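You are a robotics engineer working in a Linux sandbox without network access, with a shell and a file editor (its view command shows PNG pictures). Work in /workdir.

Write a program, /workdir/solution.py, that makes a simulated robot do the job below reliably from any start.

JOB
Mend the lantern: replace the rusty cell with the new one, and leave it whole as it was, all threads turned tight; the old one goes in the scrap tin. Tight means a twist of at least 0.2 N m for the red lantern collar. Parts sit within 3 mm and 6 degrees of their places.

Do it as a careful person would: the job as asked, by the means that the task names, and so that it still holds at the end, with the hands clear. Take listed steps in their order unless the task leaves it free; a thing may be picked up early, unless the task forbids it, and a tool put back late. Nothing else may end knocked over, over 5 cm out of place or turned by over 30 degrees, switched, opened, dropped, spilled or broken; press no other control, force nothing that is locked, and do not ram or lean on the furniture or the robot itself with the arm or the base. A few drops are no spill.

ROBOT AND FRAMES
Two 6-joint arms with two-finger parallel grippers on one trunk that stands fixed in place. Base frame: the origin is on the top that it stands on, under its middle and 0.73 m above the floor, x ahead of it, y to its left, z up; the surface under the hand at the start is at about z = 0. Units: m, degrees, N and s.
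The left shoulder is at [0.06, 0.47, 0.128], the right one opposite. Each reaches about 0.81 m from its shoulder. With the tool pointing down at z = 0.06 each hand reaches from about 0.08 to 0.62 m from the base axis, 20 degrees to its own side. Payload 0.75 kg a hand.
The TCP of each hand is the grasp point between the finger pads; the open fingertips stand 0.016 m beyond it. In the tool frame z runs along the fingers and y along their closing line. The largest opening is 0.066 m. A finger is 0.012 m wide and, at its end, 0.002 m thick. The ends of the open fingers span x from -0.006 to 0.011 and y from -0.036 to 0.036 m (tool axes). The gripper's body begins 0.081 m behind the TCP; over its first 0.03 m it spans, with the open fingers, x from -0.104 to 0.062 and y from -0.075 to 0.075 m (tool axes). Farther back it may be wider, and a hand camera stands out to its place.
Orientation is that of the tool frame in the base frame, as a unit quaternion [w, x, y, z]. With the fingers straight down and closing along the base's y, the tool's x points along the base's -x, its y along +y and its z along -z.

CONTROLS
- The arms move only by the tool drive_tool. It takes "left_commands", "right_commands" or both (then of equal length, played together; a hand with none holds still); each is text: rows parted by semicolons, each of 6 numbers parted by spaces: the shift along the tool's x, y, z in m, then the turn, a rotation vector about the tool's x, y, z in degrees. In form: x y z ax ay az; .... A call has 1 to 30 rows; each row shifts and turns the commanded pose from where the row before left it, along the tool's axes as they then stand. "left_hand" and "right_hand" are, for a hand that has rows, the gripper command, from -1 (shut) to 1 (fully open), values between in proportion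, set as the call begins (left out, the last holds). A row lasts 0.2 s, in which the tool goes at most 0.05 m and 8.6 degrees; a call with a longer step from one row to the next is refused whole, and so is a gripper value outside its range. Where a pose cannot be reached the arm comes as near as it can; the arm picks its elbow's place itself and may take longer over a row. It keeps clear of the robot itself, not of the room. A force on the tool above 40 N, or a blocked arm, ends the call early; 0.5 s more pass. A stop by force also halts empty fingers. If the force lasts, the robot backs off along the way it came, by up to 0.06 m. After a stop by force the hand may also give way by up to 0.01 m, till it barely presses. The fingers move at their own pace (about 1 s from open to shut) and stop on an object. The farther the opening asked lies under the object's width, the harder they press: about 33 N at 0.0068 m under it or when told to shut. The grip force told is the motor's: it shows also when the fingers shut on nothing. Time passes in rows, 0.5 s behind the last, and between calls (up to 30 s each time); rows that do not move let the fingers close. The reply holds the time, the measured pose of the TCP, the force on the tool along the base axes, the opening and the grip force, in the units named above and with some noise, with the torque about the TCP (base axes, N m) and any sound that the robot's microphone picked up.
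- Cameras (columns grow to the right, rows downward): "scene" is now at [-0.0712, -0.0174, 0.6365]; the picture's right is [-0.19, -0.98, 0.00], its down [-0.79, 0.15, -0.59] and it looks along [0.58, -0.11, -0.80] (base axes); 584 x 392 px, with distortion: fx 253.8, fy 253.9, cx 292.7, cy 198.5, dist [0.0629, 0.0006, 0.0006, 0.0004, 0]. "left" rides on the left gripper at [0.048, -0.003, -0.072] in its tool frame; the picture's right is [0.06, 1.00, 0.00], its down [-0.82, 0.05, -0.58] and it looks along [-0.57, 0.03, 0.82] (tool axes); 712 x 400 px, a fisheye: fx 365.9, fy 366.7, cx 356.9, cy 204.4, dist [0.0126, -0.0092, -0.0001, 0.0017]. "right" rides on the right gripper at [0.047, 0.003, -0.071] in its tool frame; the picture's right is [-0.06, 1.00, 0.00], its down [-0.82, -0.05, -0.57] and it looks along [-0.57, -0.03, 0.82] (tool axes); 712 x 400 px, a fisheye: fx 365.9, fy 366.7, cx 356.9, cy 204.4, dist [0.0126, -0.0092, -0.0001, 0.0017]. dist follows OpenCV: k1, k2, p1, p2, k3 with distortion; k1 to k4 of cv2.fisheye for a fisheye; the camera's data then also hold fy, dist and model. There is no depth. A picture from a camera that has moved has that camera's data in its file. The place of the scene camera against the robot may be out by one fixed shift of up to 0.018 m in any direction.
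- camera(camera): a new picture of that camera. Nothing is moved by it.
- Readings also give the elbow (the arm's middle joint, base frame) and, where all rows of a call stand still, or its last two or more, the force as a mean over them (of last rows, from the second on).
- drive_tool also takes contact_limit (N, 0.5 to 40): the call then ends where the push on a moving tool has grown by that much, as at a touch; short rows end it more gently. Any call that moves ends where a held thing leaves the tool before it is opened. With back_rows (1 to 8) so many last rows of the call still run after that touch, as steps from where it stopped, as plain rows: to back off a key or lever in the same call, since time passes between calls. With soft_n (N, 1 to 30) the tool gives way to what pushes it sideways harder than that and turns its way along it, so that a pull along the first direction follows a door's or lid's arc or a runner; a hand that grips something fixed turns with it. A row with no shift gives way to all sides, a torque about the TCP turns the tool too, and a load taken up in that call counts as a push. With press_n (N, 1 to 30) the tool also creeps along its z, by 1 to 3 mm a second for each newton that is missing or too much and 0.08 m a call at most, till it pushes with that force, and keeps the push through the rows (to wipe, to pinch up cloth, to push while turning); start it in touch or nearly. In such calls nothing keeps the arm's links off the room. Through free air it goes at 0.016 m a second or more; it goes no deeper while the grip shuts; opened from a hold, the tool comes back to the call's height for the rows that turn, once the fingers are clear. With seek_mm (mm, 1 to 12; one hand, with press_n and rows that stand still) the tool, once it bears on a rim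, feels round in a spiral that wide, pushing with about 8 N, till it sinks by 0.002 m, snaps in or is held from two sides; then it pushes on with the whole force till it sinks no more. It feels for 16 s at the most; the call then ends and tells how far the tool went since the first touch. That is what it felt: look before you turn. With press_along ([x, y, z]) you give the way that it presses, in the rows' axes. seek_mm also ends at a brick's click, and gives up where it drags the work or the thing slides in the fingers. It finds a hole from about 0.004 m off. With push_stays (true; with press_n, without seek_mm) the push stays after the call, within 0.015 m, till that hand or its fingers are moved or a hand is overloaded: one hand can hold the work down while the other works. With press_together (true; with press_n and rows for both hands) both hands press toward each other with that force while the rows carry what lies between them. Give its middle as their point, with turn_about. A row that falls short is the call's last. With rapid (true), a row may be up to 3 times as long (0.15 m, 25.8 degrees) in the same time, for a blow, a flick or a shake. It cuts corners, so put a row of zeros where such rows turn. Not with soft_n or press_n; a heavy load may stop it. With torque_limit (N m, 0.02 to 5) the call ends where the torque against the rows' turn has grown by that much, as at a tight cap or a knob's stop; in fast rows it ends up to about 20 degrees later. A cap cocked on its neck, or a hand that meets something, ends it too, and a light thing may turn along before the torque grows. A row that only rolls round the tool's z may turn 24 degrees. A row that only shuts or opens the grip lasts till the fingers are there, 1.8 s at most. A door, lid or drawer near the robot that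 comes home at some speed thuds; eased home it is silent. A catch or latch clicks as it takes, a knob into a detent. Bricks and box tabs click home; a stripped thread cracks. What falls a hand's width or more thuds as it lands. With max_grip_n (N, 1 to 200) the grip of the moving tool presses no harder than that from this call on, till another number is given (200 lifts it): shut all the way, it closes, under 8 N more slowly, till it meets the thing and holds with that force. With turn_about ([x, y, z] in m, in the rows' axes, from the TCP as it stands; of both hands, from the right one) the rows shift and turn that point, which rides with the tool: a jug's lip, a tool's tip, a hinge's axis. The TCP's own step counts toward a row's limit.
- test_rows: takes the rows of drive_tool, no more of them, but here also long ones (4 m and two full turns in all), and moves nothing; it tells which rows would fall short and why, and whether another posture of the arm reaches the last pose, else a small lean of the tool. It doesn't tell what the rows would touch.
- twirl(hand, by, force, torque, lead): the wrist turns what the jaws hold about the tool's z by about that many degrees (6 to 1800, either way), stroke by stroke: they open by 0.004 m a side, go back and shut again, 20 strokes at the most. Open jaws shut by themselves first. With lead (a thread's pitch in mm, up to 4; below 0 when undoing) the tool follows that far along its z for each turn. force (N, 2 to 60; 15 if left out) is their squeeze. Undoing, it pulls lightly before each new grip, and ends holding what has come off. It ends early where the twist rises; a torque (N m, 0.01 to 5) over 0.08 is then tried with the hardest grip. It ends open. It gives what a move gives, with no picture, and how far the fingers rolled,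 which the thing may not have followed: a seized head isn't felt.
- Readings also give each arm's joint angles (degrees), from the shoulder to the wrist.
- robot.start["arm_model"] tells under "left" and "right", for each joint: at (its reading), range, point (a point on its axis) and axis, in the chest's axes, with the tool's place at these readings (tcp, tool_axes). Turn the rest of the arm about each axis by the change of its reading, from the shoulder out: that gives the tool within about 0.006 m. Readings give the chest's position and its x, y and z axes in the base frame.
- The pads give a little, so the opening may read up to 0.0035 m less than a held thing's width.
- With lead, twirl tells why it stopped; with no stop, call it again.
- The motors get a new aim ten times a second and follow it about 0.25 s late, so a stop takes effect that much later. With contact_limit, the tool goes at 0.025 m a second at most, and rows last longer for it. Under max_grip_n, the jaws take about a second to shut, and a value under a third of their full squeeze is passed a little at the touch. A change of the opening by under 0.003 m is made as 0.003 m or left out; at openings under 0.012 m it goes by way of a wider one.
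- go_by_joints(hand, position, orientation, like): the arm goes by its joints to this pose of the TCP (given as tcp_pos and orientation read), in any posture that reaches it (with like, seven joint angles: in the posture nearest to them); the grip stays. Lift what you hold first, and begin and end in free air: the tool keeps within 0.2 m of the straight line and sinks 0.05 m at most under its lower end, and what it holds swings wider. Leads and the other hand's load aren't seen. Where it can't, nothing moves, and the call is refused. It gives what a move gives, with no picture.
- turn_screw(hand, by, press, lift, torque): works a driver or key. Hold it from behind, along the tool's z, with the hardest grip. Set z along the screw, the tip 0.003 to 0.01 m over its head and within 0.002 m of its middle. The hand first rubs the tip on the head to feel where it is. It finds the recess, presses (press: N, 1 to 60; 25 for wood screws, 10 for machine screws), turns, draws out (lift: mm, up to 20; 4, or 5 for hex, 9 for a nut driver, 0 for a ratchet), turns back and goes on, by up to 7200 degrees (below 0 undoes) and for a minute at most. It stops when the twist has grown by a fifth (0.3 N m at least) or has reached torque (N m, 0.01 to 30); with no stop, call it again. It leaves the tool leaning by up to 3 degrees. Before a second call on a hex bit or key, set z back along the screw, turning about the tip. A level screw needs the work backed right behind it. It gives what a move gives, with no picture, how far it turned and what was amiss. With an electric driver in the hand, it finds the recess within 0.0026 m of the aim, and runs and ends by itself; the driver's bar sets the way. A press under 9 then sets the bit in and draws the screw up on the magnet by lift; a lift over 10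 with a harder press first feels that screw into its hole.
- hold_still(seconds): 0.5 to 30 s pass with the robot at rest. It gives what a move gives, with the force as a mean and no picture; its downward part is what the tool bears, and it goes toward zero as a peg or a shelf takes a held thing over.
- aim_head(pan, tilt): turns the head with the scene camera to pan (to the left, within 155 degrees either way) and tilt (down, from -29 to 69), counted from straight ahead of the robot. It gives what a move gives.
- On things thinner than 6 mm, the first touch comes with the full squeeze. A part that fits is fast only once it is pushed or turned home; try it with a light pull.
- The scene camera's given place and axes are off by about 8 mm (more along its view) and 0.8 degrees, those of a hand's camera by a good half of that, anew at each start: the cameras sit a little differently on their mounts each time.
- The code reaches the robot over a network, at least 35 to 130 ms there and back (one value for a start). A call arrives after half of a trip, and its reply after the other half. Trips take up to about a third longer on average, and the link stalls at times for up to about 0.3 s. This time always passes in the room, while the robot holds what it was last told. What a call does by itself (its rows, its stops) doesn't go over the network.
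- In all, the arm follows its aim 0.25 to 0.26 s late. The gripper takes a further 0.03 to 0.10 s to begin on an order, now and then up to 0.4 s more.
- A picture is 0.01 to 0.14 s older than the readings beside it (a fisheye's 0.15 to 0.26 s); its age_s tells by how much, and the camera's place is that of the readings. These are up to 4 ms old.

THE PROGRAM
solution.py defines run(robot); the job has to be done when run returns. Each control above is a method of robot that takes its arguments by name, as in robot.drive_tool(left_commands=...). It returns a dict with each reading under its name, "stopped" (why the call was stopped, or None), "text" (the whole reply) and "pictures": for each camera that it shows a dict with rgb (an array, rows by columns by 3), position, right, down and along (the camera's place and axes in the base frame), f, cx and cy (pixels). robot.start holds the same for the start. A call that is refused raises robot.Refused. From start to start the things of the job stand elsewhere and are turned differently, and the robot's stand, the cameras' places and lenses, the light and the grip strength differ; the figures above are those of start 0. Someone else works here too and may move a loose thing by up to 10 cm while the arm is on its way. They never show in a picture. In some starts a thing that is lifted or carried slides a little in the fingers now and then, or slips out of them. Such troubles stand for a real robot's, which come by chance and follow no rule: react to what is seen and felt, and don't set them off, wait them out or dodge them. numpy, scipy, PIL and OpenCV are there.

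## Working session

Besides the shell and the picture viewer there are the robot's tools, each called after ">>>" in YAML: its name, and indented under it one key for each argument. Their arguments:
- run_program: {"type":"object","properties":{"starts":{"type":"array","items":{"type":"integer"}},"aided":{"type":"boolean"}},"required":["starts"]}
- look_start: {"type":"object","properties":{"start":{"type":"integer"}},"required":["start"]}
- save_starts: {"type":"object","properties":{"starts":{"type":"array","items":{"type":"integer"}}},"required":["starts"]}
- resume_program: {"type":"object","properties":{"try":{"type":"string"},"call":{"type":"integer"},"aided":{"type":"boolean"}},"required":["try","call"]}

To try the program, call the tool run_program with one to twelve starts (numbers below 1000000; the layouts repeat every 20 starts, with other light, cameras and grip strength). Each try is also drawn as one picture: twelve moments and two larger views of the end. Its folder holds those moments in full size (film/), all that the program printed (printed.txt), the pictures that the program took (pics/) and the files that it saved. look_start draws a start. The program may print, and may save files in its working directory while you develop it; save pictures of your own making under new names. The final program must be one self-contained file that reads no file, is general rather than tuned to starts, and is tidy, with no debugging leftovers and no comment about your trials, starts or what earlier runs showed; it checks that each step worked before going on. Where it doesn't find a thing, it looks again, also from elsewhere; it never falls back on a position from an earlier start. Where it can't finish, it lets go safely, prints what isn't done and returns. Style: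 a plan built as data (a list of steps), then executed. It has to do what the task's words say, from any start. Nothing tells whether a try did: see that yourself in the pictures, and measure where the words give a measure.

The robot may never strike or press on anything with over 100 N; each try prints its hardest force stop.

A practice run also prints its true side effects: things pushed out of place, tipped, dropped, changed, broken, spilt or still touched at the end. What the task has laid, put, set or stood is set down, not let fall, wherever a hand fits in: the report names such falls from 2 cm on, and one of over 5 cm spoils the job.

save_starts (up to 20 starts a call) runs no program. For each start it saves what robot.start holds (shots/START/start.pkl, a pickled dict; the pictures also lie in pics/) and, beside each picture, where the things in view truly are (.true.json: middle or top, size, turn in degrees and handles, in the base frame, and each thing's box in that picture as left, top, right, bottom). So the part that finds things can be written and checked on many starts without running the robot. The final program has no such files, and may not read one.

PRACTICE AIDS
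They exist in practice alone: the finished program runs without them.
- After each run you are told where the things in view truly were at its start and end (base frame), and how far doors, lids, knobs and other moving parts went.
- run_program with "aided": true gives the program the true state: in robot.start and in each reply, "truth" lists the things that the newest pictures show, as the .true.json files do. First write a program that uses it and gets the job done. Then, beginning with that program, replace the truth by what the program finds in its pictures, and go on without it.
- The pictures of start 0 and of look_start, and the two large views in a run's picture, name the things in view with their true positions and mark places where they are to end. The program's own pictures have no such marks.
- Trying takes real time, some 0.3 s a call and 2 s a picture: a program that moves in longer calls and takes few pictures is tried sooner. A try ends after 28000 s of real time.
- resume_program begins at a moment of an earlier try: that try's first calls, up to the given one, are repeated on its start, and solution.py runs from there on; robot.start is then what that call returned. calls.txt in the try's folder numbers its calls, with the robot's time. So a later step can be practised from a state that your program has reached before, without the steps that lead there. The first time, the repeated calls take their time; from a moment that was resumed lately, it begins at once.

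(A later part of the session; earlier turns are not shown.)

>>> run_program:
  starts: [141,142,143,144,145,146,147,148,149,150]

```text
start 141: the program ran to its end; ended at 1041 s after 816 calls; force stops 0; side effects: none; picture: runs/040_start141/film.png
truly, at the start (base frame, m): cell middle [0.332, -0.04, 0.035], turned 100.0 degrees; white light head middle [0.33, 0.11, 0.085], turned -90.0 degrees; silver reflector middle [0.33, 0.11, 0.09], turned -90.0 degrees; clear lantern globe middle [0.33, 0.11, 0.092], turned -90.0 degrees; red lantern collar middle [0.33, 0.11, 0.059], turned -90.0 degrees; scrap tin top [0.265, -0.185, 0.004], turned -78.0 degrees; scrap tin middle [0.265, -0.185, 0.02], turned -78.0 degrees; leaflet middle [0.59, 0.196, 0.133], turned -74.0 degrees; red lantern foot middle [0.329, 0.11, 0.028], turned -90.0 degrees; porcelain fuse cover middle [0.38, -0.41, 0.016], turned -86.0 degrees; brown switch dome middle [0.49, -0.385, 0.013], turned -90.0 degrees; red cartridge fuse middle [0.275, -0.418, 0.011], turned -86.0 degrees
truly, at the end (base frame, m): white light head middle [0.33, 0.11, 0.085], turned -91.0 degrees; silver reflector middle [0.33, 0.11, 0.09], turned -92.0 degrees; clear lantern globe middle [0.33, 0.11, 0.092], turned -98.0 degrees; red lantern collar middle [0.33, 0.11, 0.059], turned 72.0 degrees; rusty cell middle [0.265, -0.185, 0.039], turned -124.0 degrees; scrap tin top [0.265, -0.185, 0.004], turned -78.0 degrees; porcelain fuse cover middle [0.38, -0.41, 0.016], turned -86.0 degrees; porcelain fuse cover middle [0.38, -0.48, 0.016], turned -88.0 degrees; red cartridge fuse middle [0.275, -0.418, 0.011], turned -86.0 degrees; blue cartridge fuse middle [0.275, -0.484, 0.011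], turned -87.0 degrees; porcelain fuse cover middle [0.38, -0.55, 0.016], turned -93.0 degrees; yellow cartridge fuse middle [0.275, -0.55, 0.011], turned -95.0 degrees; brown switch dome middle [0.49, -0.385, 0.013], turned -90.0 degrees; porcelain tumbler switch middle [0.49, -0.47, 0.02], turned -90.0 degrees; porcelain tumbler switch middle [0.49, -0.55, 0.02], turned -90.0 degrees; scrap tin middle [0.265, -0.185, 0.02], turned -78.0 degrees
Done: find the lantern.
Done: find the new cell and the scrap tin.
Done: unscrew the collar.
Done: take the collar off.
Done: take the globe off.
Done: take the light head with its reflector off.
Done: put the rusty cell in the scrap tin.
Done: put the new cell in.
Done: put the light head back.
Done: make sure of its reflector, if it has had a fall.
Done: put the reflector back, if it has come off.
Done: put the globe back.
Done: put the collar back.
The collar is tight after 3.0 turns, with a twist of 0.36 N m.
Done: screw the collar tight.
Done: take the hands away.
The lantern is mended.

start 142: the program ran to its end; ended at 1041 s after 783 calls; force stops 0; side effects: none; picture: runs/040_start142/film.png
truly, at the start (base frame, m): cell middle [0.247, 0.079, 0.035], turned 69.0 degrees; white light head middle [0.28, 0.16, 0.085], turned -90.0 degrees; silver reflector middle [0.28, 0.16, 0.09], turned -90.0 degrees; clear lantern globe middle [0.28, 0.16, 0.092], turned -90.0 degrees; red lantern collar middle [0.28, 0.16, 0.059], turned -90.0 degrees; scrap tin top [0.302, -0.131, 0.004], turned -88.0 degrees; porcelain fuse cover middle [0.33, -0.5, 0.016], turned -93.0 degrees; porcelain fuse cover middle [0.33, -0.43, 0.016], turned -88.0 degrees; porcelain tumbler switch middle [0.44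, -0.5, 0.02], turned -90.0 degrees; porcelain tumbler switch middle [0.44, -0.42, 0.02], turned -90.0 degrees; porcelain fuse cover middle [0.33, -0.36, 0.016], turned -86.0 degrees; brown switch dome middle [0.44, -0.335, 0.013], turned -90.0 degrees; yellow cartridge fuse middle [0.225, -0.5, 0.011], turned -95.0 degrees; blue cartridge fuse middle [0.225, -0.434, 0.011], turned -87.0 degrees; red cartridge fuse middle [0.225, -0.368, 0.011], turned -86.0 degrees; red lantern foot middle [0.279, 0.16, 0.028], turned -90.0 degrees
truly, at the end (base frame, m): white light head middle [0.281, 0.161, 0.085], turned -91.0 degrees; silver reflector middle [0.282, 0.161, 0.09], turned -90.0 degrees; clear lantern globe middle [0.281, 0.162, 0.092], turned -90.0 degrees; red lantern collar middle [0.281, 0.161, 0.059], turned 37.0 degrees; rusty cell middle [0.301, -0.129, 0.039], turned -137.0 degrees; scrap tin top [0.302, -0.131, 0.004], turned -88.0 degrees; porcelain fuse cover middle [0.33, -0.43, 0.016], turned -88.0 degrees; porcelain fuse cover middle [0.33, -0.36, 0.016], turned -86.0 degrees; porcelain fuse cover middle [0.33, -0.5, 0.016], turned -93.0 degrees; blue cartridge fuse middle [0.225, -0.434, 0.011], turned -87.0 degrees; red cartridge fuse middle [0.225, -0.368, 0.011], turned -86.0 degrees; yellow cartridge fuse middle [0.225, -0.5, 0.011], turned -95.0 degrees; porcelain tumbler switch middle [0.44, -0.42, 0.02], turned -90.0 degrees; brown switch dome middle [0.44, -0.335, 0.013], turned -90.0 degrees; porcelain tumbler switch middle [0.44, -0.5, 0.02], turned -90.0 degrees; red lantern foot middle [0.28, 0.161, 0.028], turned -90.0 degrees
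Done: find the lantern.
Done: find the new cell and the scrap tin.
Done: unscrew the collar.
Done: take the collar off.
Done: take the globe off.
Done: take the light head with its reflector off.
Done: put the rusty cell in the scrap tin.
Done: put the new cell in.
Done: put the light head back.
Done: make sure of its reflector, if it has had a fall.
Done: put the reflector back, if it has come off.
Done: put the globe back.
Done: put the collar back.
The collar is tight after 3.1 turns, with a twist of 0.33 N m.
Done: screw the collar tight.
Done: take the hands away.
The lantern is mended.

start 143: the program ran to its end; ended at 880 s after 696 calls; force stops 0; side effects: none; picture: runs/040_start143/film.png
truly, at the start (base frame, m): cell middle [0.201, -0.004, 0.035], turned 87.0 degrees; white light head middle [0.33, 0.16, 0.085], turned -90.0 degrees; silver reflector middle [0.33, 0.16, 0.09], turned -90.0 degrees; clear lantern globe middle [0.33, 0.16, 0.092], turned -90.0 degrees; red lantern collar middle [0.33, 0.16, 0.059], turned -90.0 degrees; scrap tin top [0.348, -0.005, 0.004], turned -96.0 degrees; scrap tin middle [0.348, -0.005, 0.02], turned -96.0 degrees; red lantern foot middle [0.329, 0.16, 0.028], turned -90.0 degrees; leaflet middle [0.562, 0.239, 0.133], turned -79.0 degrees; porcelain fuse cover middle [0.38, -0.36, 0.016], turned -86.0 degrees; red cartridge fuse middle [0.275, -0.368, 0.011], turned -86.0 degrees; brown switch dome middle [0.49, -0.335, 0.013], turned -90.0 degrees
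truly, at the end (base frame, m): white light head middle [0.329, 0.159, 0.085], turned -87.0 degrees; silver reflector middle [0.33, 0.159, 0.09], turned -88.0 degrees; clear lantern globe middle [0.33, 0.159, 0.092], turned -89.0 degrees; red lantern collar middle [0.33, 0.159, 0.059], turned 68.0 degrees; rusty cell middle [0.348, -0.003, 0.039], turned -97.0 degrees; scrap tin top [0.348, -0.005, 0.004], turned -96.0 degrees; porcelain fuse cover middle [0.38, -0.43, 0.016], turned -88.0 degrees; blue cartridge fuse middle [0.275, -0.434, 0.011], turned -87.0 degrees; porcelain fuse cover middle [0.38, -0.36, 0.016], turned -86.0 degrees; porcelain fuse cover middle [0.38, -0.5, 0.016], turned -93.0 degrees; red cartridge fuse middle [0.275, -0.368, 0.011], turned -86.0 degrees; yellow cartridge fuse middle [0.275, -0.5, 0.011], turned -95.0 degrees; porcelain tumbler switch middle [0.49, -0.42, 0.02], turned -90.0 degrees; porcelain tumbler switch middle [0.49, -0.5, 0.02], turned -90.0 degrees; brown switch dome middle [0.49, -0.335, 0.013], turned -90.0 degrees; leaflet middle [0.562, 0.239, 0.133], turned -79.0 degrees
Done: find the lantern.
Done: find the new cell and the scrap tin.
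Done: unscrew the collar.
Done: take the collar off.
Done: take the globe off.
Done: take the light head with its reflector off.
Done: put the rusty cell in the scrap tin.
Done: put the new cell in.
Done: put the light head back.
Done: make sure of its reflector, if it has had a fall.
Done: put the reflector back, if it has come off.
Done: put the globe back.
Done: put the collar back.
The collar is tight after 3.0 turns, with a twist of 0.32 N m.
Done: screw the collar tight.
Done: take the hands away.
The lantern is mended.

start 144: the program ran to its end; ended at 1071 s after 784 calls; force stops 0; side effects: none; picture: runs/040_start144/film.png
truly, at the start (base frame, m): cell middle [0.233, -0.017, 0.035], turned 73.0 degrees; white light head middle [0.33, 0.11, 0.085], turned -90.0 degrees; silver reflector middle [0.33, 0.11, 0.09], turned -90.0 degrees; clear lantern globe middle [0.33, 0.11, 0.092], turned -90.0 degrees; red lantern collar middle [0.33, 0.11, 0.059], turned -90.0 degrees; scrap tin top [0.381, -0.082, 0.004], turned -75.0 degrees; scrap tin middle [0.381, -0.082, 0.02], turned -75.0 degrees; red lantern foot middle [0.329, 0.11, 0.028], turned -90.0 degrees; leaflet middle [0.605, 0.216, 0.133], turned -100.0 degrees; porcelain fuse cover middle [0.38, -0.41, 0.016], turned -86.0 degrees; brown switch dome middle [0.49, -0.385, 0.013], turned -90.0 degrees; red cartridge fuse middle [0.275, -0.418, 0.011], turned -86.0 degrees
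truly, at the end (base frame, m): white light head middle [0.33, 0.11, 0.085], turned -91.0 degrees; silver reflector middle [0.33, 0.109, 0.09], turned -92.0 degrees; clear lantern globe middle [0.33, 0.109, 0.092], turned -91.0 degrees; red lantern collar middle [0.33, 0.11, 0.059], turned 80.0 degrees; rusty cell middle [0.38, -0.08, 0.039], turned -144.0 degrees; scrap tin top [0.381, -0.082, 0.004], turned -75.0 degrees; porcelain fuse cover middle [0.38, -0.41, 0.016], turned -86.0 degrees; red cartridge fuse middle [0.275, -0.418, 0.011], turned -86.0 degrees; porcelain fuse cover middle [0.38, -0.48, 0.016], turned -88.0 degrees; blue cartridge fuse middle [0.275, -0.484, 0.011], turned -87.0 degrees; porcelain fuse cover middle [0.38, -0.55, 0.016], turned -93.0 degrees; yellow cartridge fuse middle [0.275, -0.55, 0.011], turned -95.0 degrees; brown switch dome middle [0.49, -0.385, 0.013], turned -90.0 degrees; porcelain tumbler switch middle [0.49, -0.47, 0.02], turned -90.0 degrees; porcelain tumbler switch middle [0.49, -0.55, 0.02], turned -90.0 degrees; red lantern foot middle [0.329, 0.11, 0.028], turned -91.0 degrees
Done: find the lantern.
Done: find the new cell and the scrap tin.
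Done: unscrew the collar.
Done: take the collar off.
Done: take the globe off.
Done: take the light head with its reflector off.
Done: put the rusty cell in the scrap tin.
Done: put the new cell in.
Done: put the light head back.
Done: make sure of its reflector, if it has had a fall.
Done: put the reflector back, if it has come off.
Done: put the globe back.
Done: put the collar back.
The collar is tight after 3.1 turns, with a twist of 0.35 N m.
Done: screw the collar tight.
Done: take the hands away.
The lantern is mended.

start 145: the program ran to its end; ended at 1088 s after 847 calls; force stops 0; side effects: none; picture: runs/040_start145/film.png
truly, at the start (base frame, m): cell middle [0.387, 0.027, 0.035], turned -180.0 degrees; white light head middle [0.33, 0.16, 0.085], turned -90.0 degrees; silver reflector middle [0.33, 0.16, 0.09], turned -90.0 degrees; clear lantern globe middle [0.33, 0.16, 0.092], turned -90.0 degrees; red lantern collar middle [0.33, 0.16, 0.059], turned -90.0 degrees; scrap tin top [0.287, -0.127, 0.004], turned -169.0 degrees; scrap tin middle [0.287, -0.127, 0.02], turned -169.0 degrees; red lantern foot middle [0.329, 0.16, 0.028], turned -90.0 degrees; leaflet middle [0.569, 0.11, 0.133], turned -95.0 degrees; porcelain fuse cover middle [0.38, -0.36, 0.016], turned -86.0 degrees; red cartridge fuse middle [0.275, -0.368, 0.011], turned -86.0 degrees; brown switch dome middle [0.49, -0.335, 0.013], turned -90.0 degrees
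truly, at the end (base frame, m): white light head middle [0.33, 0.16, 0.085], turned -86.0 degrees; silver reflector middle [0.33, 0.161, 0.09], turned -86.0 degrees; clear lantern globe middle [0.33, 0.16, 0.092], turned -83.0 degrees; red lantern collar middle [0.33, 0.16, 0.059], turned 89.0 degrees; rusty cell middle [0.287, -0.127, 0.039], turned -108.0 degrees; scrap tin top [0.287, -0.127, 0.004], turned -169.0 degrees; porcelain fuse cover middle [0.38, -0.43, 0.016], turned -88.0 degrees; blue cartridge fuse middle [0.275, -0.434, 0.011], turned -87.0 degrees; porcelain fuse cover middle [0.38, -0.36, 0.016], turned -86.0 degrees; porcelain fuse cover middle [0.38, -0.5, 0.016], turned -93.0 degrees; red cartridge fuse middle [0.275, -0.368, 0.011], turned -86.0 degrees; yellow cartridge fuse middle [0.275, -0.5, 0.011], turned -95.0 degrees; porcelain tumbler switch middle [0.49, -0.42, 0.02], turned -90.0 degrees; brown switch dome middle [0.49, -0.335, 0.013], turned -90.0 degrees; porcelain tumbler switch middle [0.49, -0.5, 0.02], turned -90.0 degrees; red lantern foot middle [0.329, 0.16, 0.028], turned -91.0 degrees
Done: find the lantern.
Done: find the new cell and the scrap tin.
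Done: unscrew the collar.
Done: take the collar off.
Done: take the globe off.
Done: take the light head with its reflector off.
Done: put the rusty cell in the scrap tin.
Done: put the new cell in.
Done: put the light head back.
Done: make sure of its reflector, if it has had a fall.
Done: put the reflector back, if it has come off.
Mishap: the globe is not where it was.
Done: put the globe back.
Done: put the collar back.
The collar is tight after 4.0 turns, with a twist of 0.35 N m.
Done: screw the collar tight.
Done: take the hands away.
The lantern is mended.

start 146: the program ran to its end; ended at 998 s after 773 calls; force stops 0; side effects: none; picture: runs/040_start146/film.png
truly, at the start (base frame, m): cell middle [0.366, -0.09, 0.035], turned 52.0 degrees; white light head middle [0.28, 0.11, 0.085], turned -90.0 degrees; silver reflector middle [0.28, 0.11, 0.09], turned -90.0 degrees; clear lantern globe middle [0.28, 0.11, 0.092], turned -90.0 degrees; red lantern collar middle [0.28, 0.11, 0.059], turned -90.0 degrees; scrap tin top [0.162, -0.064, 0.004], turned 26.0 degrees; red lantern foot middle [0.279, 0.11, 0.028], turned -90.0 degrees; scrap tin middle [0.162, -0.064, 0.02], turned 26.0 degrees; leaflet middle [0.547, 0.2, 0.133], turned -94.0 degrees; brown switch dome middle [0.44, -0.385, 0.013], turned -90.0 degrees; porcelain fuse cover middle [0.33, -0.41, 0.016], turned -86.0 degrees; red cartridge fuse middle [0.225, -0.418, 0.011], turned -86.0 degrees
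truly, at the end (base frame, m): white light head middle [0.281, 0.109, 0.085], turned -91.0 degrees; silver reflector middle [0.28, 0.109, 0.09], turned -92.0 degrees; clear lantern globe middle [0.281, 0.11, 0.092], turned -93.0 degrees; red lantern collar middle [0.281, 0.109, 0.059], turned 87.0 degrees; rusty cell middle [0.16, -0.062, 0.039], turned -110.0 degrees; scrap tin top [0.162, -0.064, 0.004], turned 26.0 degrees; porcelain fuse cover middle [0.33, -0.41, 0.016], turned -86.0 degrees; porcelain fuse cover middle [0.33, -0.48, 0.016], turned -88.0 degrees; red cartridge fuse middle [0.225, -0.418, 0.011], turned -86.0 degrees; blue cartridge fuse middle [0.225, -0.484, 0.011], turned -87.0 degrees; porcelain fuse cover middle [0.33, -0.55, 0.016], turned -93.0 degrees; brown switch dome middle [0.44, -0.385, 0.013], turned -90.0 degrees; porcelain tumbler switch middle [0.44, -0.47, 0.02], turned -90.0 degrees; yellow cartridge fuse middle [0.225, -0.55, 0.011], turned -95.0 degrees; porcelain tumbler switch middle [0.44, -0.55, 0.02], turned -90.0 degrees; leaflet middle [0.547, 0.2, 0.133], turned -94.0 degrees
Done: find the lantern.
Done: find the new cell and the scrap tin.
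Done: unscrew the collar.
Done: take the collar off.
Done: take the globe off.
Done: take the light head with its reflector off.
Done: put the rusty cell in the scrap tin.
Done: put the new cell in.
Done: put the light head back.
Done: make sure of its reflector, if it has had a fall.
Done: put the reflector back, if it has come off.
Done: put the globe back.
Done: put the collar back.
The collar is tight after 3.0 turns, with a twist of 0.39 N m.
Done: screw the collar tight.
Done: take the hands away.
The lantern is mended.

start 147: the program ran to its end; ended at 1120 s after 837 calls; force stops 0; side effects: none; picture: runs/040_start147/film.png
truly, at the start (base frame, m): cell middle [0.356, -0.037, 0.035], turned -126.0 degrees; white light head middle [0.28, 0.06, 0.085], turned -90.0 degrees; silver reflector middle [0.28, 0.06, 0.09], turned -90.0 degrees; clear lantern globe middle [0.28, 0.06, 0.092], turned -90.0 degrees; red lantern collar middle [0.28, 0.06, 0.059], turned -90.0 degrees; scrap tin top [0.264, -0.196, 0.004], turned -122.0 degrees; red lantern foot middle [0.279, 0.06, 0.028], turned -90.0 degrees; scrap tin middle [0.264, -0.196, 0.02], turned -122.0 degrees; leaflet middle [0.588, 0.105, 0.133], turned -95.0 degrees; porcelain fuse cover middle [0.33, -0.46, 0.016], turned -86.0 degrees; brown switch dome middle [0.44, -0.435, 0.013], turned -90.0 degrees; red cartridge fuse middle [0.225, -0.468, 0.011], turned -86.0 degrees; porcelain fuse cover middle [0.33, -0.53, 0.016], turned -88.0 degrees; porcelain tumbler switch middle [0.44, -0.52, 0.02], turned -90.0 degrees
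truly, at the end (base frame, m): white light head middle [0.28, 0.06, 0.085], turned -123.0 degrees; silver reflector middle [0.28, 0.06, 0.09], turned -149.0 degrees; clear lantern globe middle [0.28, 0.061, 0.092], turned -123.0 degrees; red lantern collar middle [0.28, 0.061, 0.059], turned 79.0 degrees; rusty cell middle [0.264, -0.197, 0.039], turned -145.0 degrees; scrap tin top [0.264, -0.196, 0.004], turned -122.0 degrees; porcelain fuse cover middle [0.33, -0.46, 0.016], turned -86.0 degrees; porcelain fuse cover middle [0.33, -0.53, 0.016], turned -88.0 degrees; red cartridge fuse middle [0.225, -0.468, 0.011], turned -86.0 degrees; brown switch dome middle [0.44, -0.435, 0.013], turned -90.0 degrees; blue cartridge fuse middle [0.225, -0.534, 0.011], turned -87.0 degrees; porcelain tumbler switch middle [0.44, -0.52, 0.02], turned -90.0 degrees; porcelain fuse cover middle [0.33, -0.6, 0.016], turned -93.0 degrees; yellow cartridge fuse middle [0.225, -0.6, 0.011], turned -95.0 degrees; porcelain tumbler switch middle [0.44, -0.6, 0.02], turned -90.0 degrees; scrap tin middle [0.264, -0.196, 0.02], turned -122.0 degrees
Done: find the lantern.
Done: find the new cell and the scrap tin.
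Done: unscrew the collar.
Done: take the collar off.
Done: take the globe off.
Done: take the light head with its reflector off.
Mishap: the left arm was stopped in row 1 (left hand): the held thing left the tool.
Done: put the rusty cell in the scrap tin.
Done: put the new cell in.
Done: put the light head back.
Done: make sure of its reflector, if it has had a fall.
Done: put the reflector back, if it has come off.
Done: put the globe back.
Done: put the collar back.
The collar is tight after 3.0 turns, with a twist of 0.36 N m.
Done: screw the collar tight.
Done: take the hands away.
The lantern is mended.

start 148: the program ran to its end; ended at 1051 s after 792 calls; force stops 0; side effects: none; picture: runs/040_start148/film.png
truly, at the start (base frame, m): cell middle [0.246, -0.037, 0.035], turned 122.0 degrees; white light head middle [0.33, 0.01, 0.085], turned -90.0 degrees; silver reflector middle [0.33, 0.01, 0.09], turned -90.0 degrees; clear lantern globe middle [0.33, 0.01, 0.092], turned -90.0 degrees; red lantern collar middle [0.33, 0.01, 0.059], turned -90.0 degrees; scrap tin top [0.292, -0.229, 0.004], turned -176.0 degrees; red lantern foot middle [0.329, 0.01, 0.028], turned -90.0 degrees; scrap tin middle [0.292, -0.229, 0.02], turned -176.0 degrees; leaflet middle [0.59, -0.006, 0.133], turned -70.0 degrees
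truly, at the end (base frame, m): white light head middle [0.331, 0.009, 0.085], turned -90.0 degrees; silver reflector middle [0.331, 0.009, 0.09], turned -91.0 degrees; clear lantern globe middle [0.332, 0.009, 0.092], turned -90.0 degrees; red lantern collar middle [0.331, 0.009, 0.059], turned 85.0 degrees; rusty cell middle [0.292, -0.229, 0.039], turned -145.0 degrees; scrap tin top [0.292, -0.229, 0.004], turned -176.0 degrees; porcelain fuse cover middle [0.38, -0.51, 0.016], turned -86.0 degrees; red cartridge fuse middle [0.275, -0.518, 0.011], turned -86.0 degrees; porcelain fuse cover middle [0.38, -0.58, 0.016], turned -88.0 degrees; blue cartridge fuse middle [0.275, -0.584, 0.011], turned -87.0 degrees; brown switch dome middle [0.49, -0.485, 0.013], turned -90.0 degrees; scrap tin middle [0.292, -0.229, 0.02], turned -176.0 degrees; yellow cartridge fuse middle [0.275, -0.65, 0.011], turned -95.0 degrees; porcelain fuse cover middle [0.38, -0.65, 0.016], turned -93.0 degrees; porcelain tumbler switch middle [0.49, -0.57, 0.02], turned -90.0 degrees; porcelain tumbler switch middle [0.49, -0.65, 0.02], turned -90.0 degrees
Done: find the lantern.
Done: find the new cell and the scrap tin.
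Done: unscrew the collar.
Done: take the collar off.
Done: take the globe off.
Done: take the light head with its reflector off.
Done: put the rusty cell in the scrap tin.
Done: put the new cell in.
Done: put the light head back.
Done: make sure of its reflector, if it has had a fall.
Done: put the reflector back, if it has come off.
Done: put the globe back.
Done: put the collar back.
The collar is tight after 3.0 turns, with a twist of 0.33 N m.
Done: screw the collar tight.
Done: take the hands away.
The lantern is mended.

start 149: the program ran to its end; ended at 1080 s after 830 calls; force stops 0; side effects: none; picture: runs/040_start149/film.png
truly, at the start (base frame, m): cell middle [0.367, 0.013, 0.035], turned -47.0 degrees; white light head middle [0.33, 0.16, 0.085], turned -90.0 degrees; silver reflector middle [0.33, 0.16, 0.09], turned -90.0 degrees; clear lantern globe middle [0.33, 0.16, 0.092], turned -90.0 degrees; red lantern collar middle [0.33, 0.16, 0.059], turned -90.0 degrees; scrap tin top [0.265, -0.137, 0.004], turned -82.0 degrees; red lantern foot middle [0.329, 0.16, 0.028], turned -90.0 degrees; scrap tin middle [0.265, -0.137, 0.02], turned -82.0 degrees; leaflet middle [0.564, 0.222, 0.133], turned -84.0 degrees; porcelain fuse cover middle [0.38, -0.36, 0.016], turned -86.0 degrees; red cartridge fuse middle [0.275, -0.368, 0.011], turned -86.0 degrees; brown switch dome middle [0.49, -0.335, 0.013], turned -90.0 degrees
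truly, at the end (base frame, m): white light head middle [0.33, 0.16, 0.085], turned -78.0 degrees; silver reflector middle [0.331, 0.16, 0.09], turned -76.0 degrees; clear lantern globe middle [0.331, 0.16, 0.092], turned -83.0 degrees; red lantern collar middle [0.33, 0.16, 0.059], turned 58.0 degrees; rusty cell middle [0.265, -0.137, 0.039], turned -109.0 degrees; scrap tin top [0.265, -0.137, 0.004], turned -82.0 degrees; porcelain fuse cover middle [0.38, -0.43, 0.016], turned -88.0 degrees; porcelain fuse cover middle [0.38, -0.36, 0.016], turned -86.0 degrees; blue cartridge fuse middle [0.275, -0.434, 0.011], turned -87.0 degrees; porcelain fuse cover middle [0.38, -0.5, 0.016], turned -93.0 degrees; red cartridge fuse middle [0.275, -0.368, 0.011], turned -86.0 degrees; yellow cartridge fuse middle [0.275, -0.5, 0.011], turned -95.0 degrees; porcelain tumbler switch middle [0.49, -0.42, 0.02], turned -90.0 degrees; brown switch dome middle [0.49, -0.335, 0.013], turned -90.0 degrees; porcelain tumbler switch middle [0.49, -0.5, 0.02], turned -90.0 degrees; red lantern foot middle [0.33, 0.16, 0.028], turned -91.0 degrees
Done: find the lantern.
Done: find the new cell and the scrap tin.
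Done: unscrew the collar.
Done: take the collar off.
Done: take the globe off.
Done: take the light head with its reflector off.
Done: put the rusty cell in the scrap tin.
Mishap: the left arm was stopped in row 9 (left hand): the held thing left the tool.
Done: put the new cell in.
Done: put the light head back.
Done: make sure of its reflector, if it has had a fall.
Done: put the reflector back, if it has come off.
Done: put the globe back.
Done: put the collar back.
The collar is tight after 3.1 turns, with a twist of 0.41 N m.
Done: screw the collar tight.
Done: take the hands away.
The lantern is mended.

start 150: the program ran to its end; ended at 957 s after 709 calls; force stops 0; side effects: none; picture: runs/040_start150/film.png
truly, at the start (base frame, m): cell middle [0.324, 0.018, 0.035], turned 131.0 degrees; white light head middle [0.28, 0.16, 0.085], turned -90.0 degrees; silver reflector middle [0.28, 0.16, 0.09], turned -90.0 degrees; clear lantern globe middle [0.28, 0.16, 0.092], turned -90.0 degrees; red lantern collar middle [0.28, 0.16, 0.059], turned -90.0 degrees; scrap tin top [0.136, 0.002, 0.004], turned 17.0 degrees; porcelain fuse cover middle [0.33, -0.5, 0.016], turned -93.0 degrees; porcelain fuse cover middle [0.33, -0.43, 0.016], turned -88.0 degrees; porcelain tumbler switch middle [0.44, -0.5, 0.02], turned -90.0 degrees; porcelain tumbler switch middle [0.44, -0.42, 0.02], turned -90.0 degrees; porcelain fuse cover middle [0.33, -0.36, 0.016], turned -86.0 degrees; brown switch dome middle [0.44, -0.335, 0.013], turned -90.0 degrees; yellow cartridge fuse middle [0.225, -0.5, 0.011], turned -95.0 degrees; blue cartridge fuse middle [0.225, -0.434, 0.011], turned -87.0 degrees; red cartridge fuse middle [0.225, -0.368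, 0.011], turned -86.0 degrees; red lantern foot middle [0.279, 0.16, 0.028], turned -90.0 degrees
truly, at the end (base frame, m): white light head middle [0.28, 0.159, 0.085], turned -34.0 degrees; silver reflector middle [0.28, 0.158, 0.09], turned -33.0 degrees; clear lantern globe middle [0.281, 0.159, 0.092], turned -90.0 degrees; red lantern collar middle [0.281, 0.159, 0.059], turned -77.0 degrees; rusty cell middle [0.135, 0.004, 0.039], turned -114.0 degrees; scrap tin top [0.136, 0.002, 0.004], turned 17.0 degrees; porcelain fuse cover middle [0.33, -0.43, 0.016], turned -88.0 degrees; porcelain fuse cover middle [0.33, -0.36, 0.016], turned -86.0 degrees; porcelain fuse cover middle [0.33, -0.5, 0.016], turned -93.0 degrees; blue cartridge fuse middle [0.225, -0.434, 0.011], turned -87.0 degrees; red cartridge fuse middle [0.225, -0.368, 0.011], turned -86.0 degrees; yellow cartridge fuse middle [0.225, -0.5, 0.011], turned -95.0 degrees; porcelain tumbler switch middle [0.44, -0.42, 0.02], turned -90.0 degrees; porcelain tumbler switch middle [0.44, -0.5, 0.02], turned -90.0 degrees; brown switch dome middle [0.44, -0.335, 0.013], turned -90.0 degrees; red lantern foot middle [0.28, 0.159, 0.028], turned -90.0 degrees
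Done: find the lantern.
Done: find the new cell and the scrap tin.
Done: unscrew the collar.
Done: take the collar off.
Done: take the globe off.
Done: take the light head with its reflector off.
Done: put the rusty cell in the scrap tin.
Done: put the new cell in.
Done: put the light head back.
Done: make sure of its reflector, if it has had a fall.
Done: put the reflector back, if it has come off.
Done: put the globe back.
Done: put the collar back.
The collar is tight after 3.5 turns, with a twist of 0.34 N m.
Done: screw the collar tight.
Done: take the hands away.
The lantern is mended.
```

```bash
cd /workdir && cmp solution.py runs/040_start150/solution.py && echo same; for s in 145 147 149; do echo == $s; ls runs/040_start$s/pics/*.png | sed 's/.*\///;s/.png//;s/_left/l/;s/_right/r/;s/_scene/s/' | awk '$1+0>330' | tr '\n' ' '; echo; grep -n -i -E "stopp|left the" runs/040_start$s/calls.txt | cut -c1-160; done
```

```text
same
== 145
347l 351l 354l 367l 371l 405l 408l 411l 425l 429l 434r 439r 460r 466r 471r 498r 503l 507l 524l 529l 555l 559l 565l 581l 585l 609l 613l 619l 625l 628l 631l 636l 653l 656l 689l 694l 699l 715l 719l 
== 147
334l 339l 342l 355l 359l 389l 393l 396l 399l 403r 407l 411l 443l 448l 451l 467l 471l 476r 481r 497r 503r 508r 535r 541l 545l 564l 571l 597l 602l 607l 624l 627l 648l 653l 657l 674l 677l 709l 714l 719l 736l 739l 
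== 149
354l 358l 361l 374l 378l 410l 414l 418l 430l 435l 441r 444r 460r 465r 470r 495r 500l 505l 527l 530l 533l 536l 540s 544l 547l 552l 570l 575l 601l 605l 610l 627l 630l 652l 656l 660l 676l 682l 715l 719l 723l 739l 743l 
```

```bash
cd /workdir && cat > dev/grid.py <<'EOF'
import sys,cv2,glob,numpy as np
ims=[]
for a in sys.argv[1:]:
    run,ids=a.split(':')
    for i in ids.split(','):
        im=cv2.resize(cv2.imread(glob.glob('runs/%s/pics/%03d_*.png'%(run,int(i)))[0]),(400,225),interpolation=cv2.INTER_AREA)
        cv2.putText(im,run[-3:]+' #'+i,(4,16),0,.5,(0,255,255));ims.append(im)
while len(ims)%4: ims.append(ims[0]*0)
cv2.imwrite('dev/m.png',np.vstack([np.hstack(ims[i:i+4]) for i in range(0,len(ims),4)]))
EOF
python dev/grid.py 040_start145:613,619,625,628,631,636 040_start147:389,393,411,443,448,571 040_start149:505,527,540,547,552,570,575,601
```

```text
(no output)
```

View /workdir/dev/m.png

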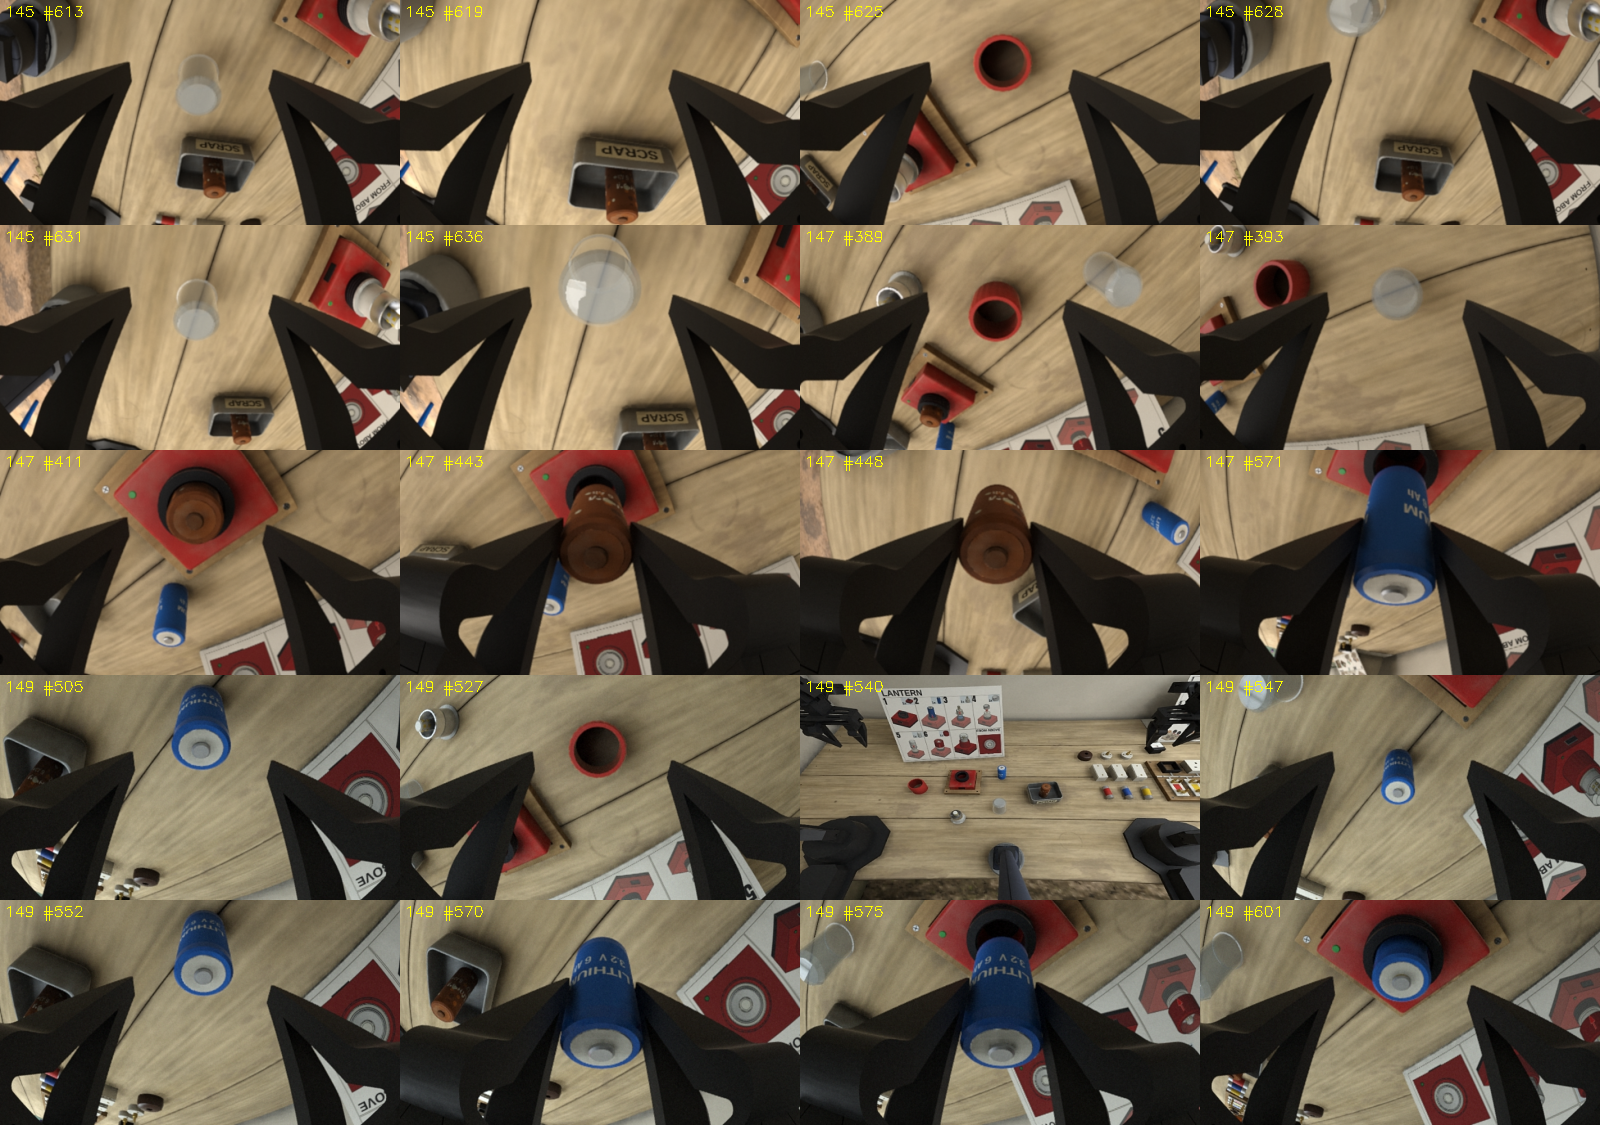

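```bash
cd /workdir && cat > dev/end.py <<'EOF'
import cv2,glob,numpy as np
top,bot=[],[]
for s in range(141,151):
    d='runs/040_start%d'%s;pick=None
    for f in sorted(glob.glob(d+'/pics/*.png')):
        if 'scene' in f: continue
        im=cv2.imread(f);c=im[20:220,256:456].astype(float)
        blue=((c[...,0]-c[...,2])/(c.sum(2)+30)>.2).sum();red=((c[...,2]-c[...,1])/(c.sum(2)+30)>.22).sum()
        if blue>900 and red>5000: pick=im[0:250,231:481].copy()
    cv2.putText(pick,str(s),(4,16),0,.55,(0,255,255));top.append(pick)
    e=cv2.imread(sorted(glob.glob(d+'/film/*'))[-1]);h,w=e.shape[:2]
    bot.append(cv2.resize(e[int(h*.28):int(h*.70),int(w*.33):int(w*.33)+int(h*.42*1.4)],(250,180),interpolation=cv2.INTER_CUBIC))
cv2.imwrite('dev/m.png',np.vstack([np.hstack(x) for x in (top[:5],bot[:5],top[5:],bot[5:])]))
EOF
ls runs/040_start141/film | tr '\n' ' '; python dev/end.py; echo; grep -n -i -E "DBG|\blog\(|shown\(|truth|open\(|pickle|trial|earlier|imwrite" solution.py | cut -c1-130; grep -n -E "^\s*#" solution.py | cut -c1-150
```

```text
00_0s.png 01_32s.png 02_79s.png 03_116s.png 04_166s.png 05_255s.png 06_350s.png 07_536s.png 08_627s.png 09_734s.png 10_902s.png 11_1041s.png 
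812:        places, trials = bench_grid(at_height(place, self.radius), 0.024, 0.003), []
821:                trials.append((merit.max(), places[merit.argmax()], heading, tilt))
822:        trials.sort(key=lambda trial: -trial[0])
823:        trials = trials[:4] + [trial for trial in trials[4:] if trial[3] in (0, np.pi, self.lie)][:6]
824:        fits = [self.fit_near(view, self.seen_at(view, *trial[1:])) for trial in trials]
975:        trials = view.pixels(posed(x).p + world + nudges[:, None, :3] + np.cross(nudges[:, None, 3:], world))
976:        x = x + grid[edge_merit(view, trials, normals, blur).mean(1).argmax()]
1027:        logs = np.log(cv2.GaussianBlur(view.rgb, (0, 0), 0.7) + 10)
1315:        waists, trials = part.model.waists[:1 if turning else None], []
1321:                trials.append((min(room, 0.008) - 0.004 * (abs(lean) + abs(roll)) - 0.1 * abs(waist - waists[0]), hand))
1322:        for _, hand in sorted(trials, key=lambda trial: -trial[0]):
31:# ---------------------------------------------------------------- geometry
103:# ---------------------------------------------------------------- pictures
205:# ---------------------------------------------------------------- arms
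436:# ---------------------------------------------------------------- calibration
438:# Outer, end and inner edge of the +y finger (tool frame, y counted from its pad).
620:# ---------------------------------------------------------------- round parts
1099:# ---------------------------------------------------------------- the bench and what is on it
1108:# Places from which to look at a point of the bench: the hand's distance from it in m, and its lean in degrees.
1111:# Points on the back of a finger (y counted from its pad), and on the gripper's body and the wrist (tool frame).
1395:# ---------------------------------------------------------------- the job
1403:# Views of the lantern for calibration: yaw, lean and roll in degrees, then distance and height in m.
1415:    # ---- getting about
1445:    # ---- calibrating
1491:    # ---- finding things
1648:    # ---- taking
1734:    # ---- setting down
1812:    # ---- moving a part
1876:    # ---- the collar's thread
1928:    # ---- the steps of the plan
2001:    # ---- when something goes wrong
```

View /workdir/dev/m.png

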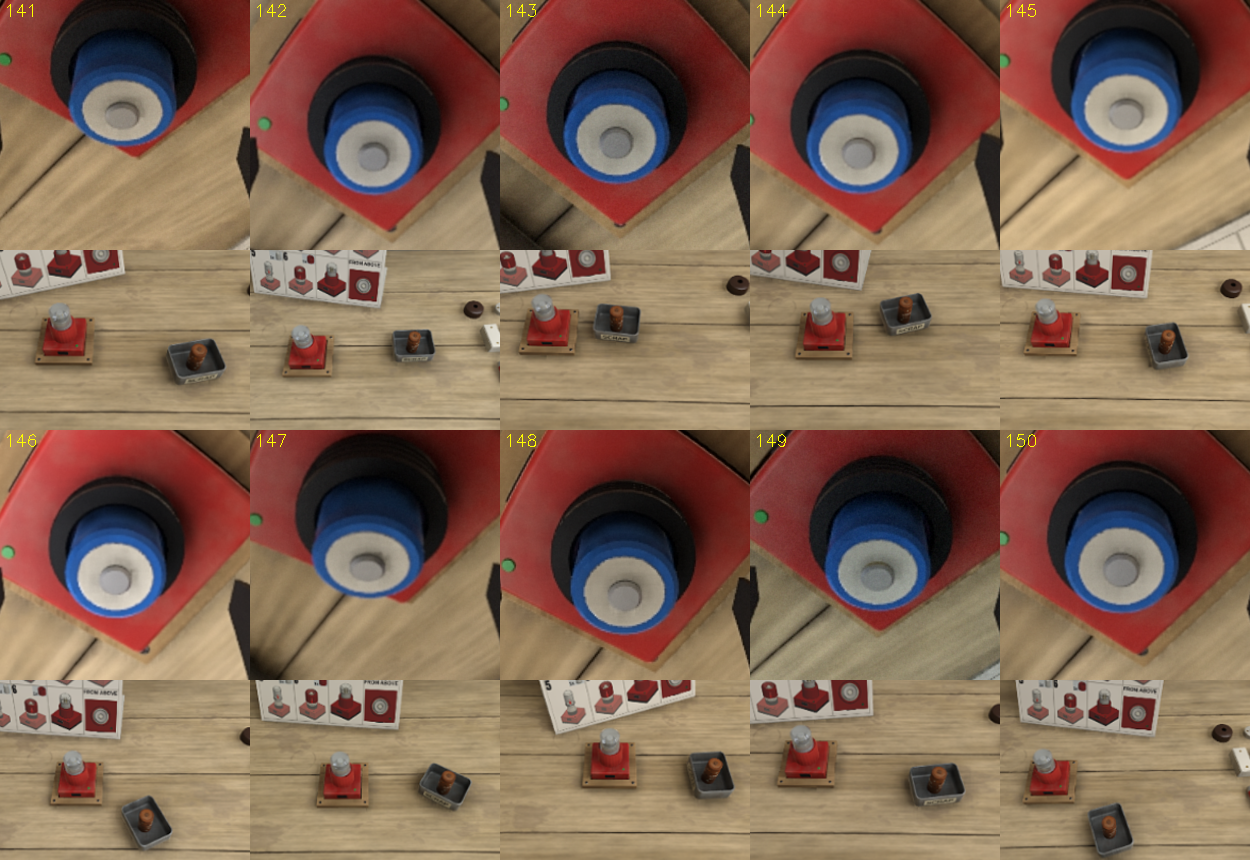

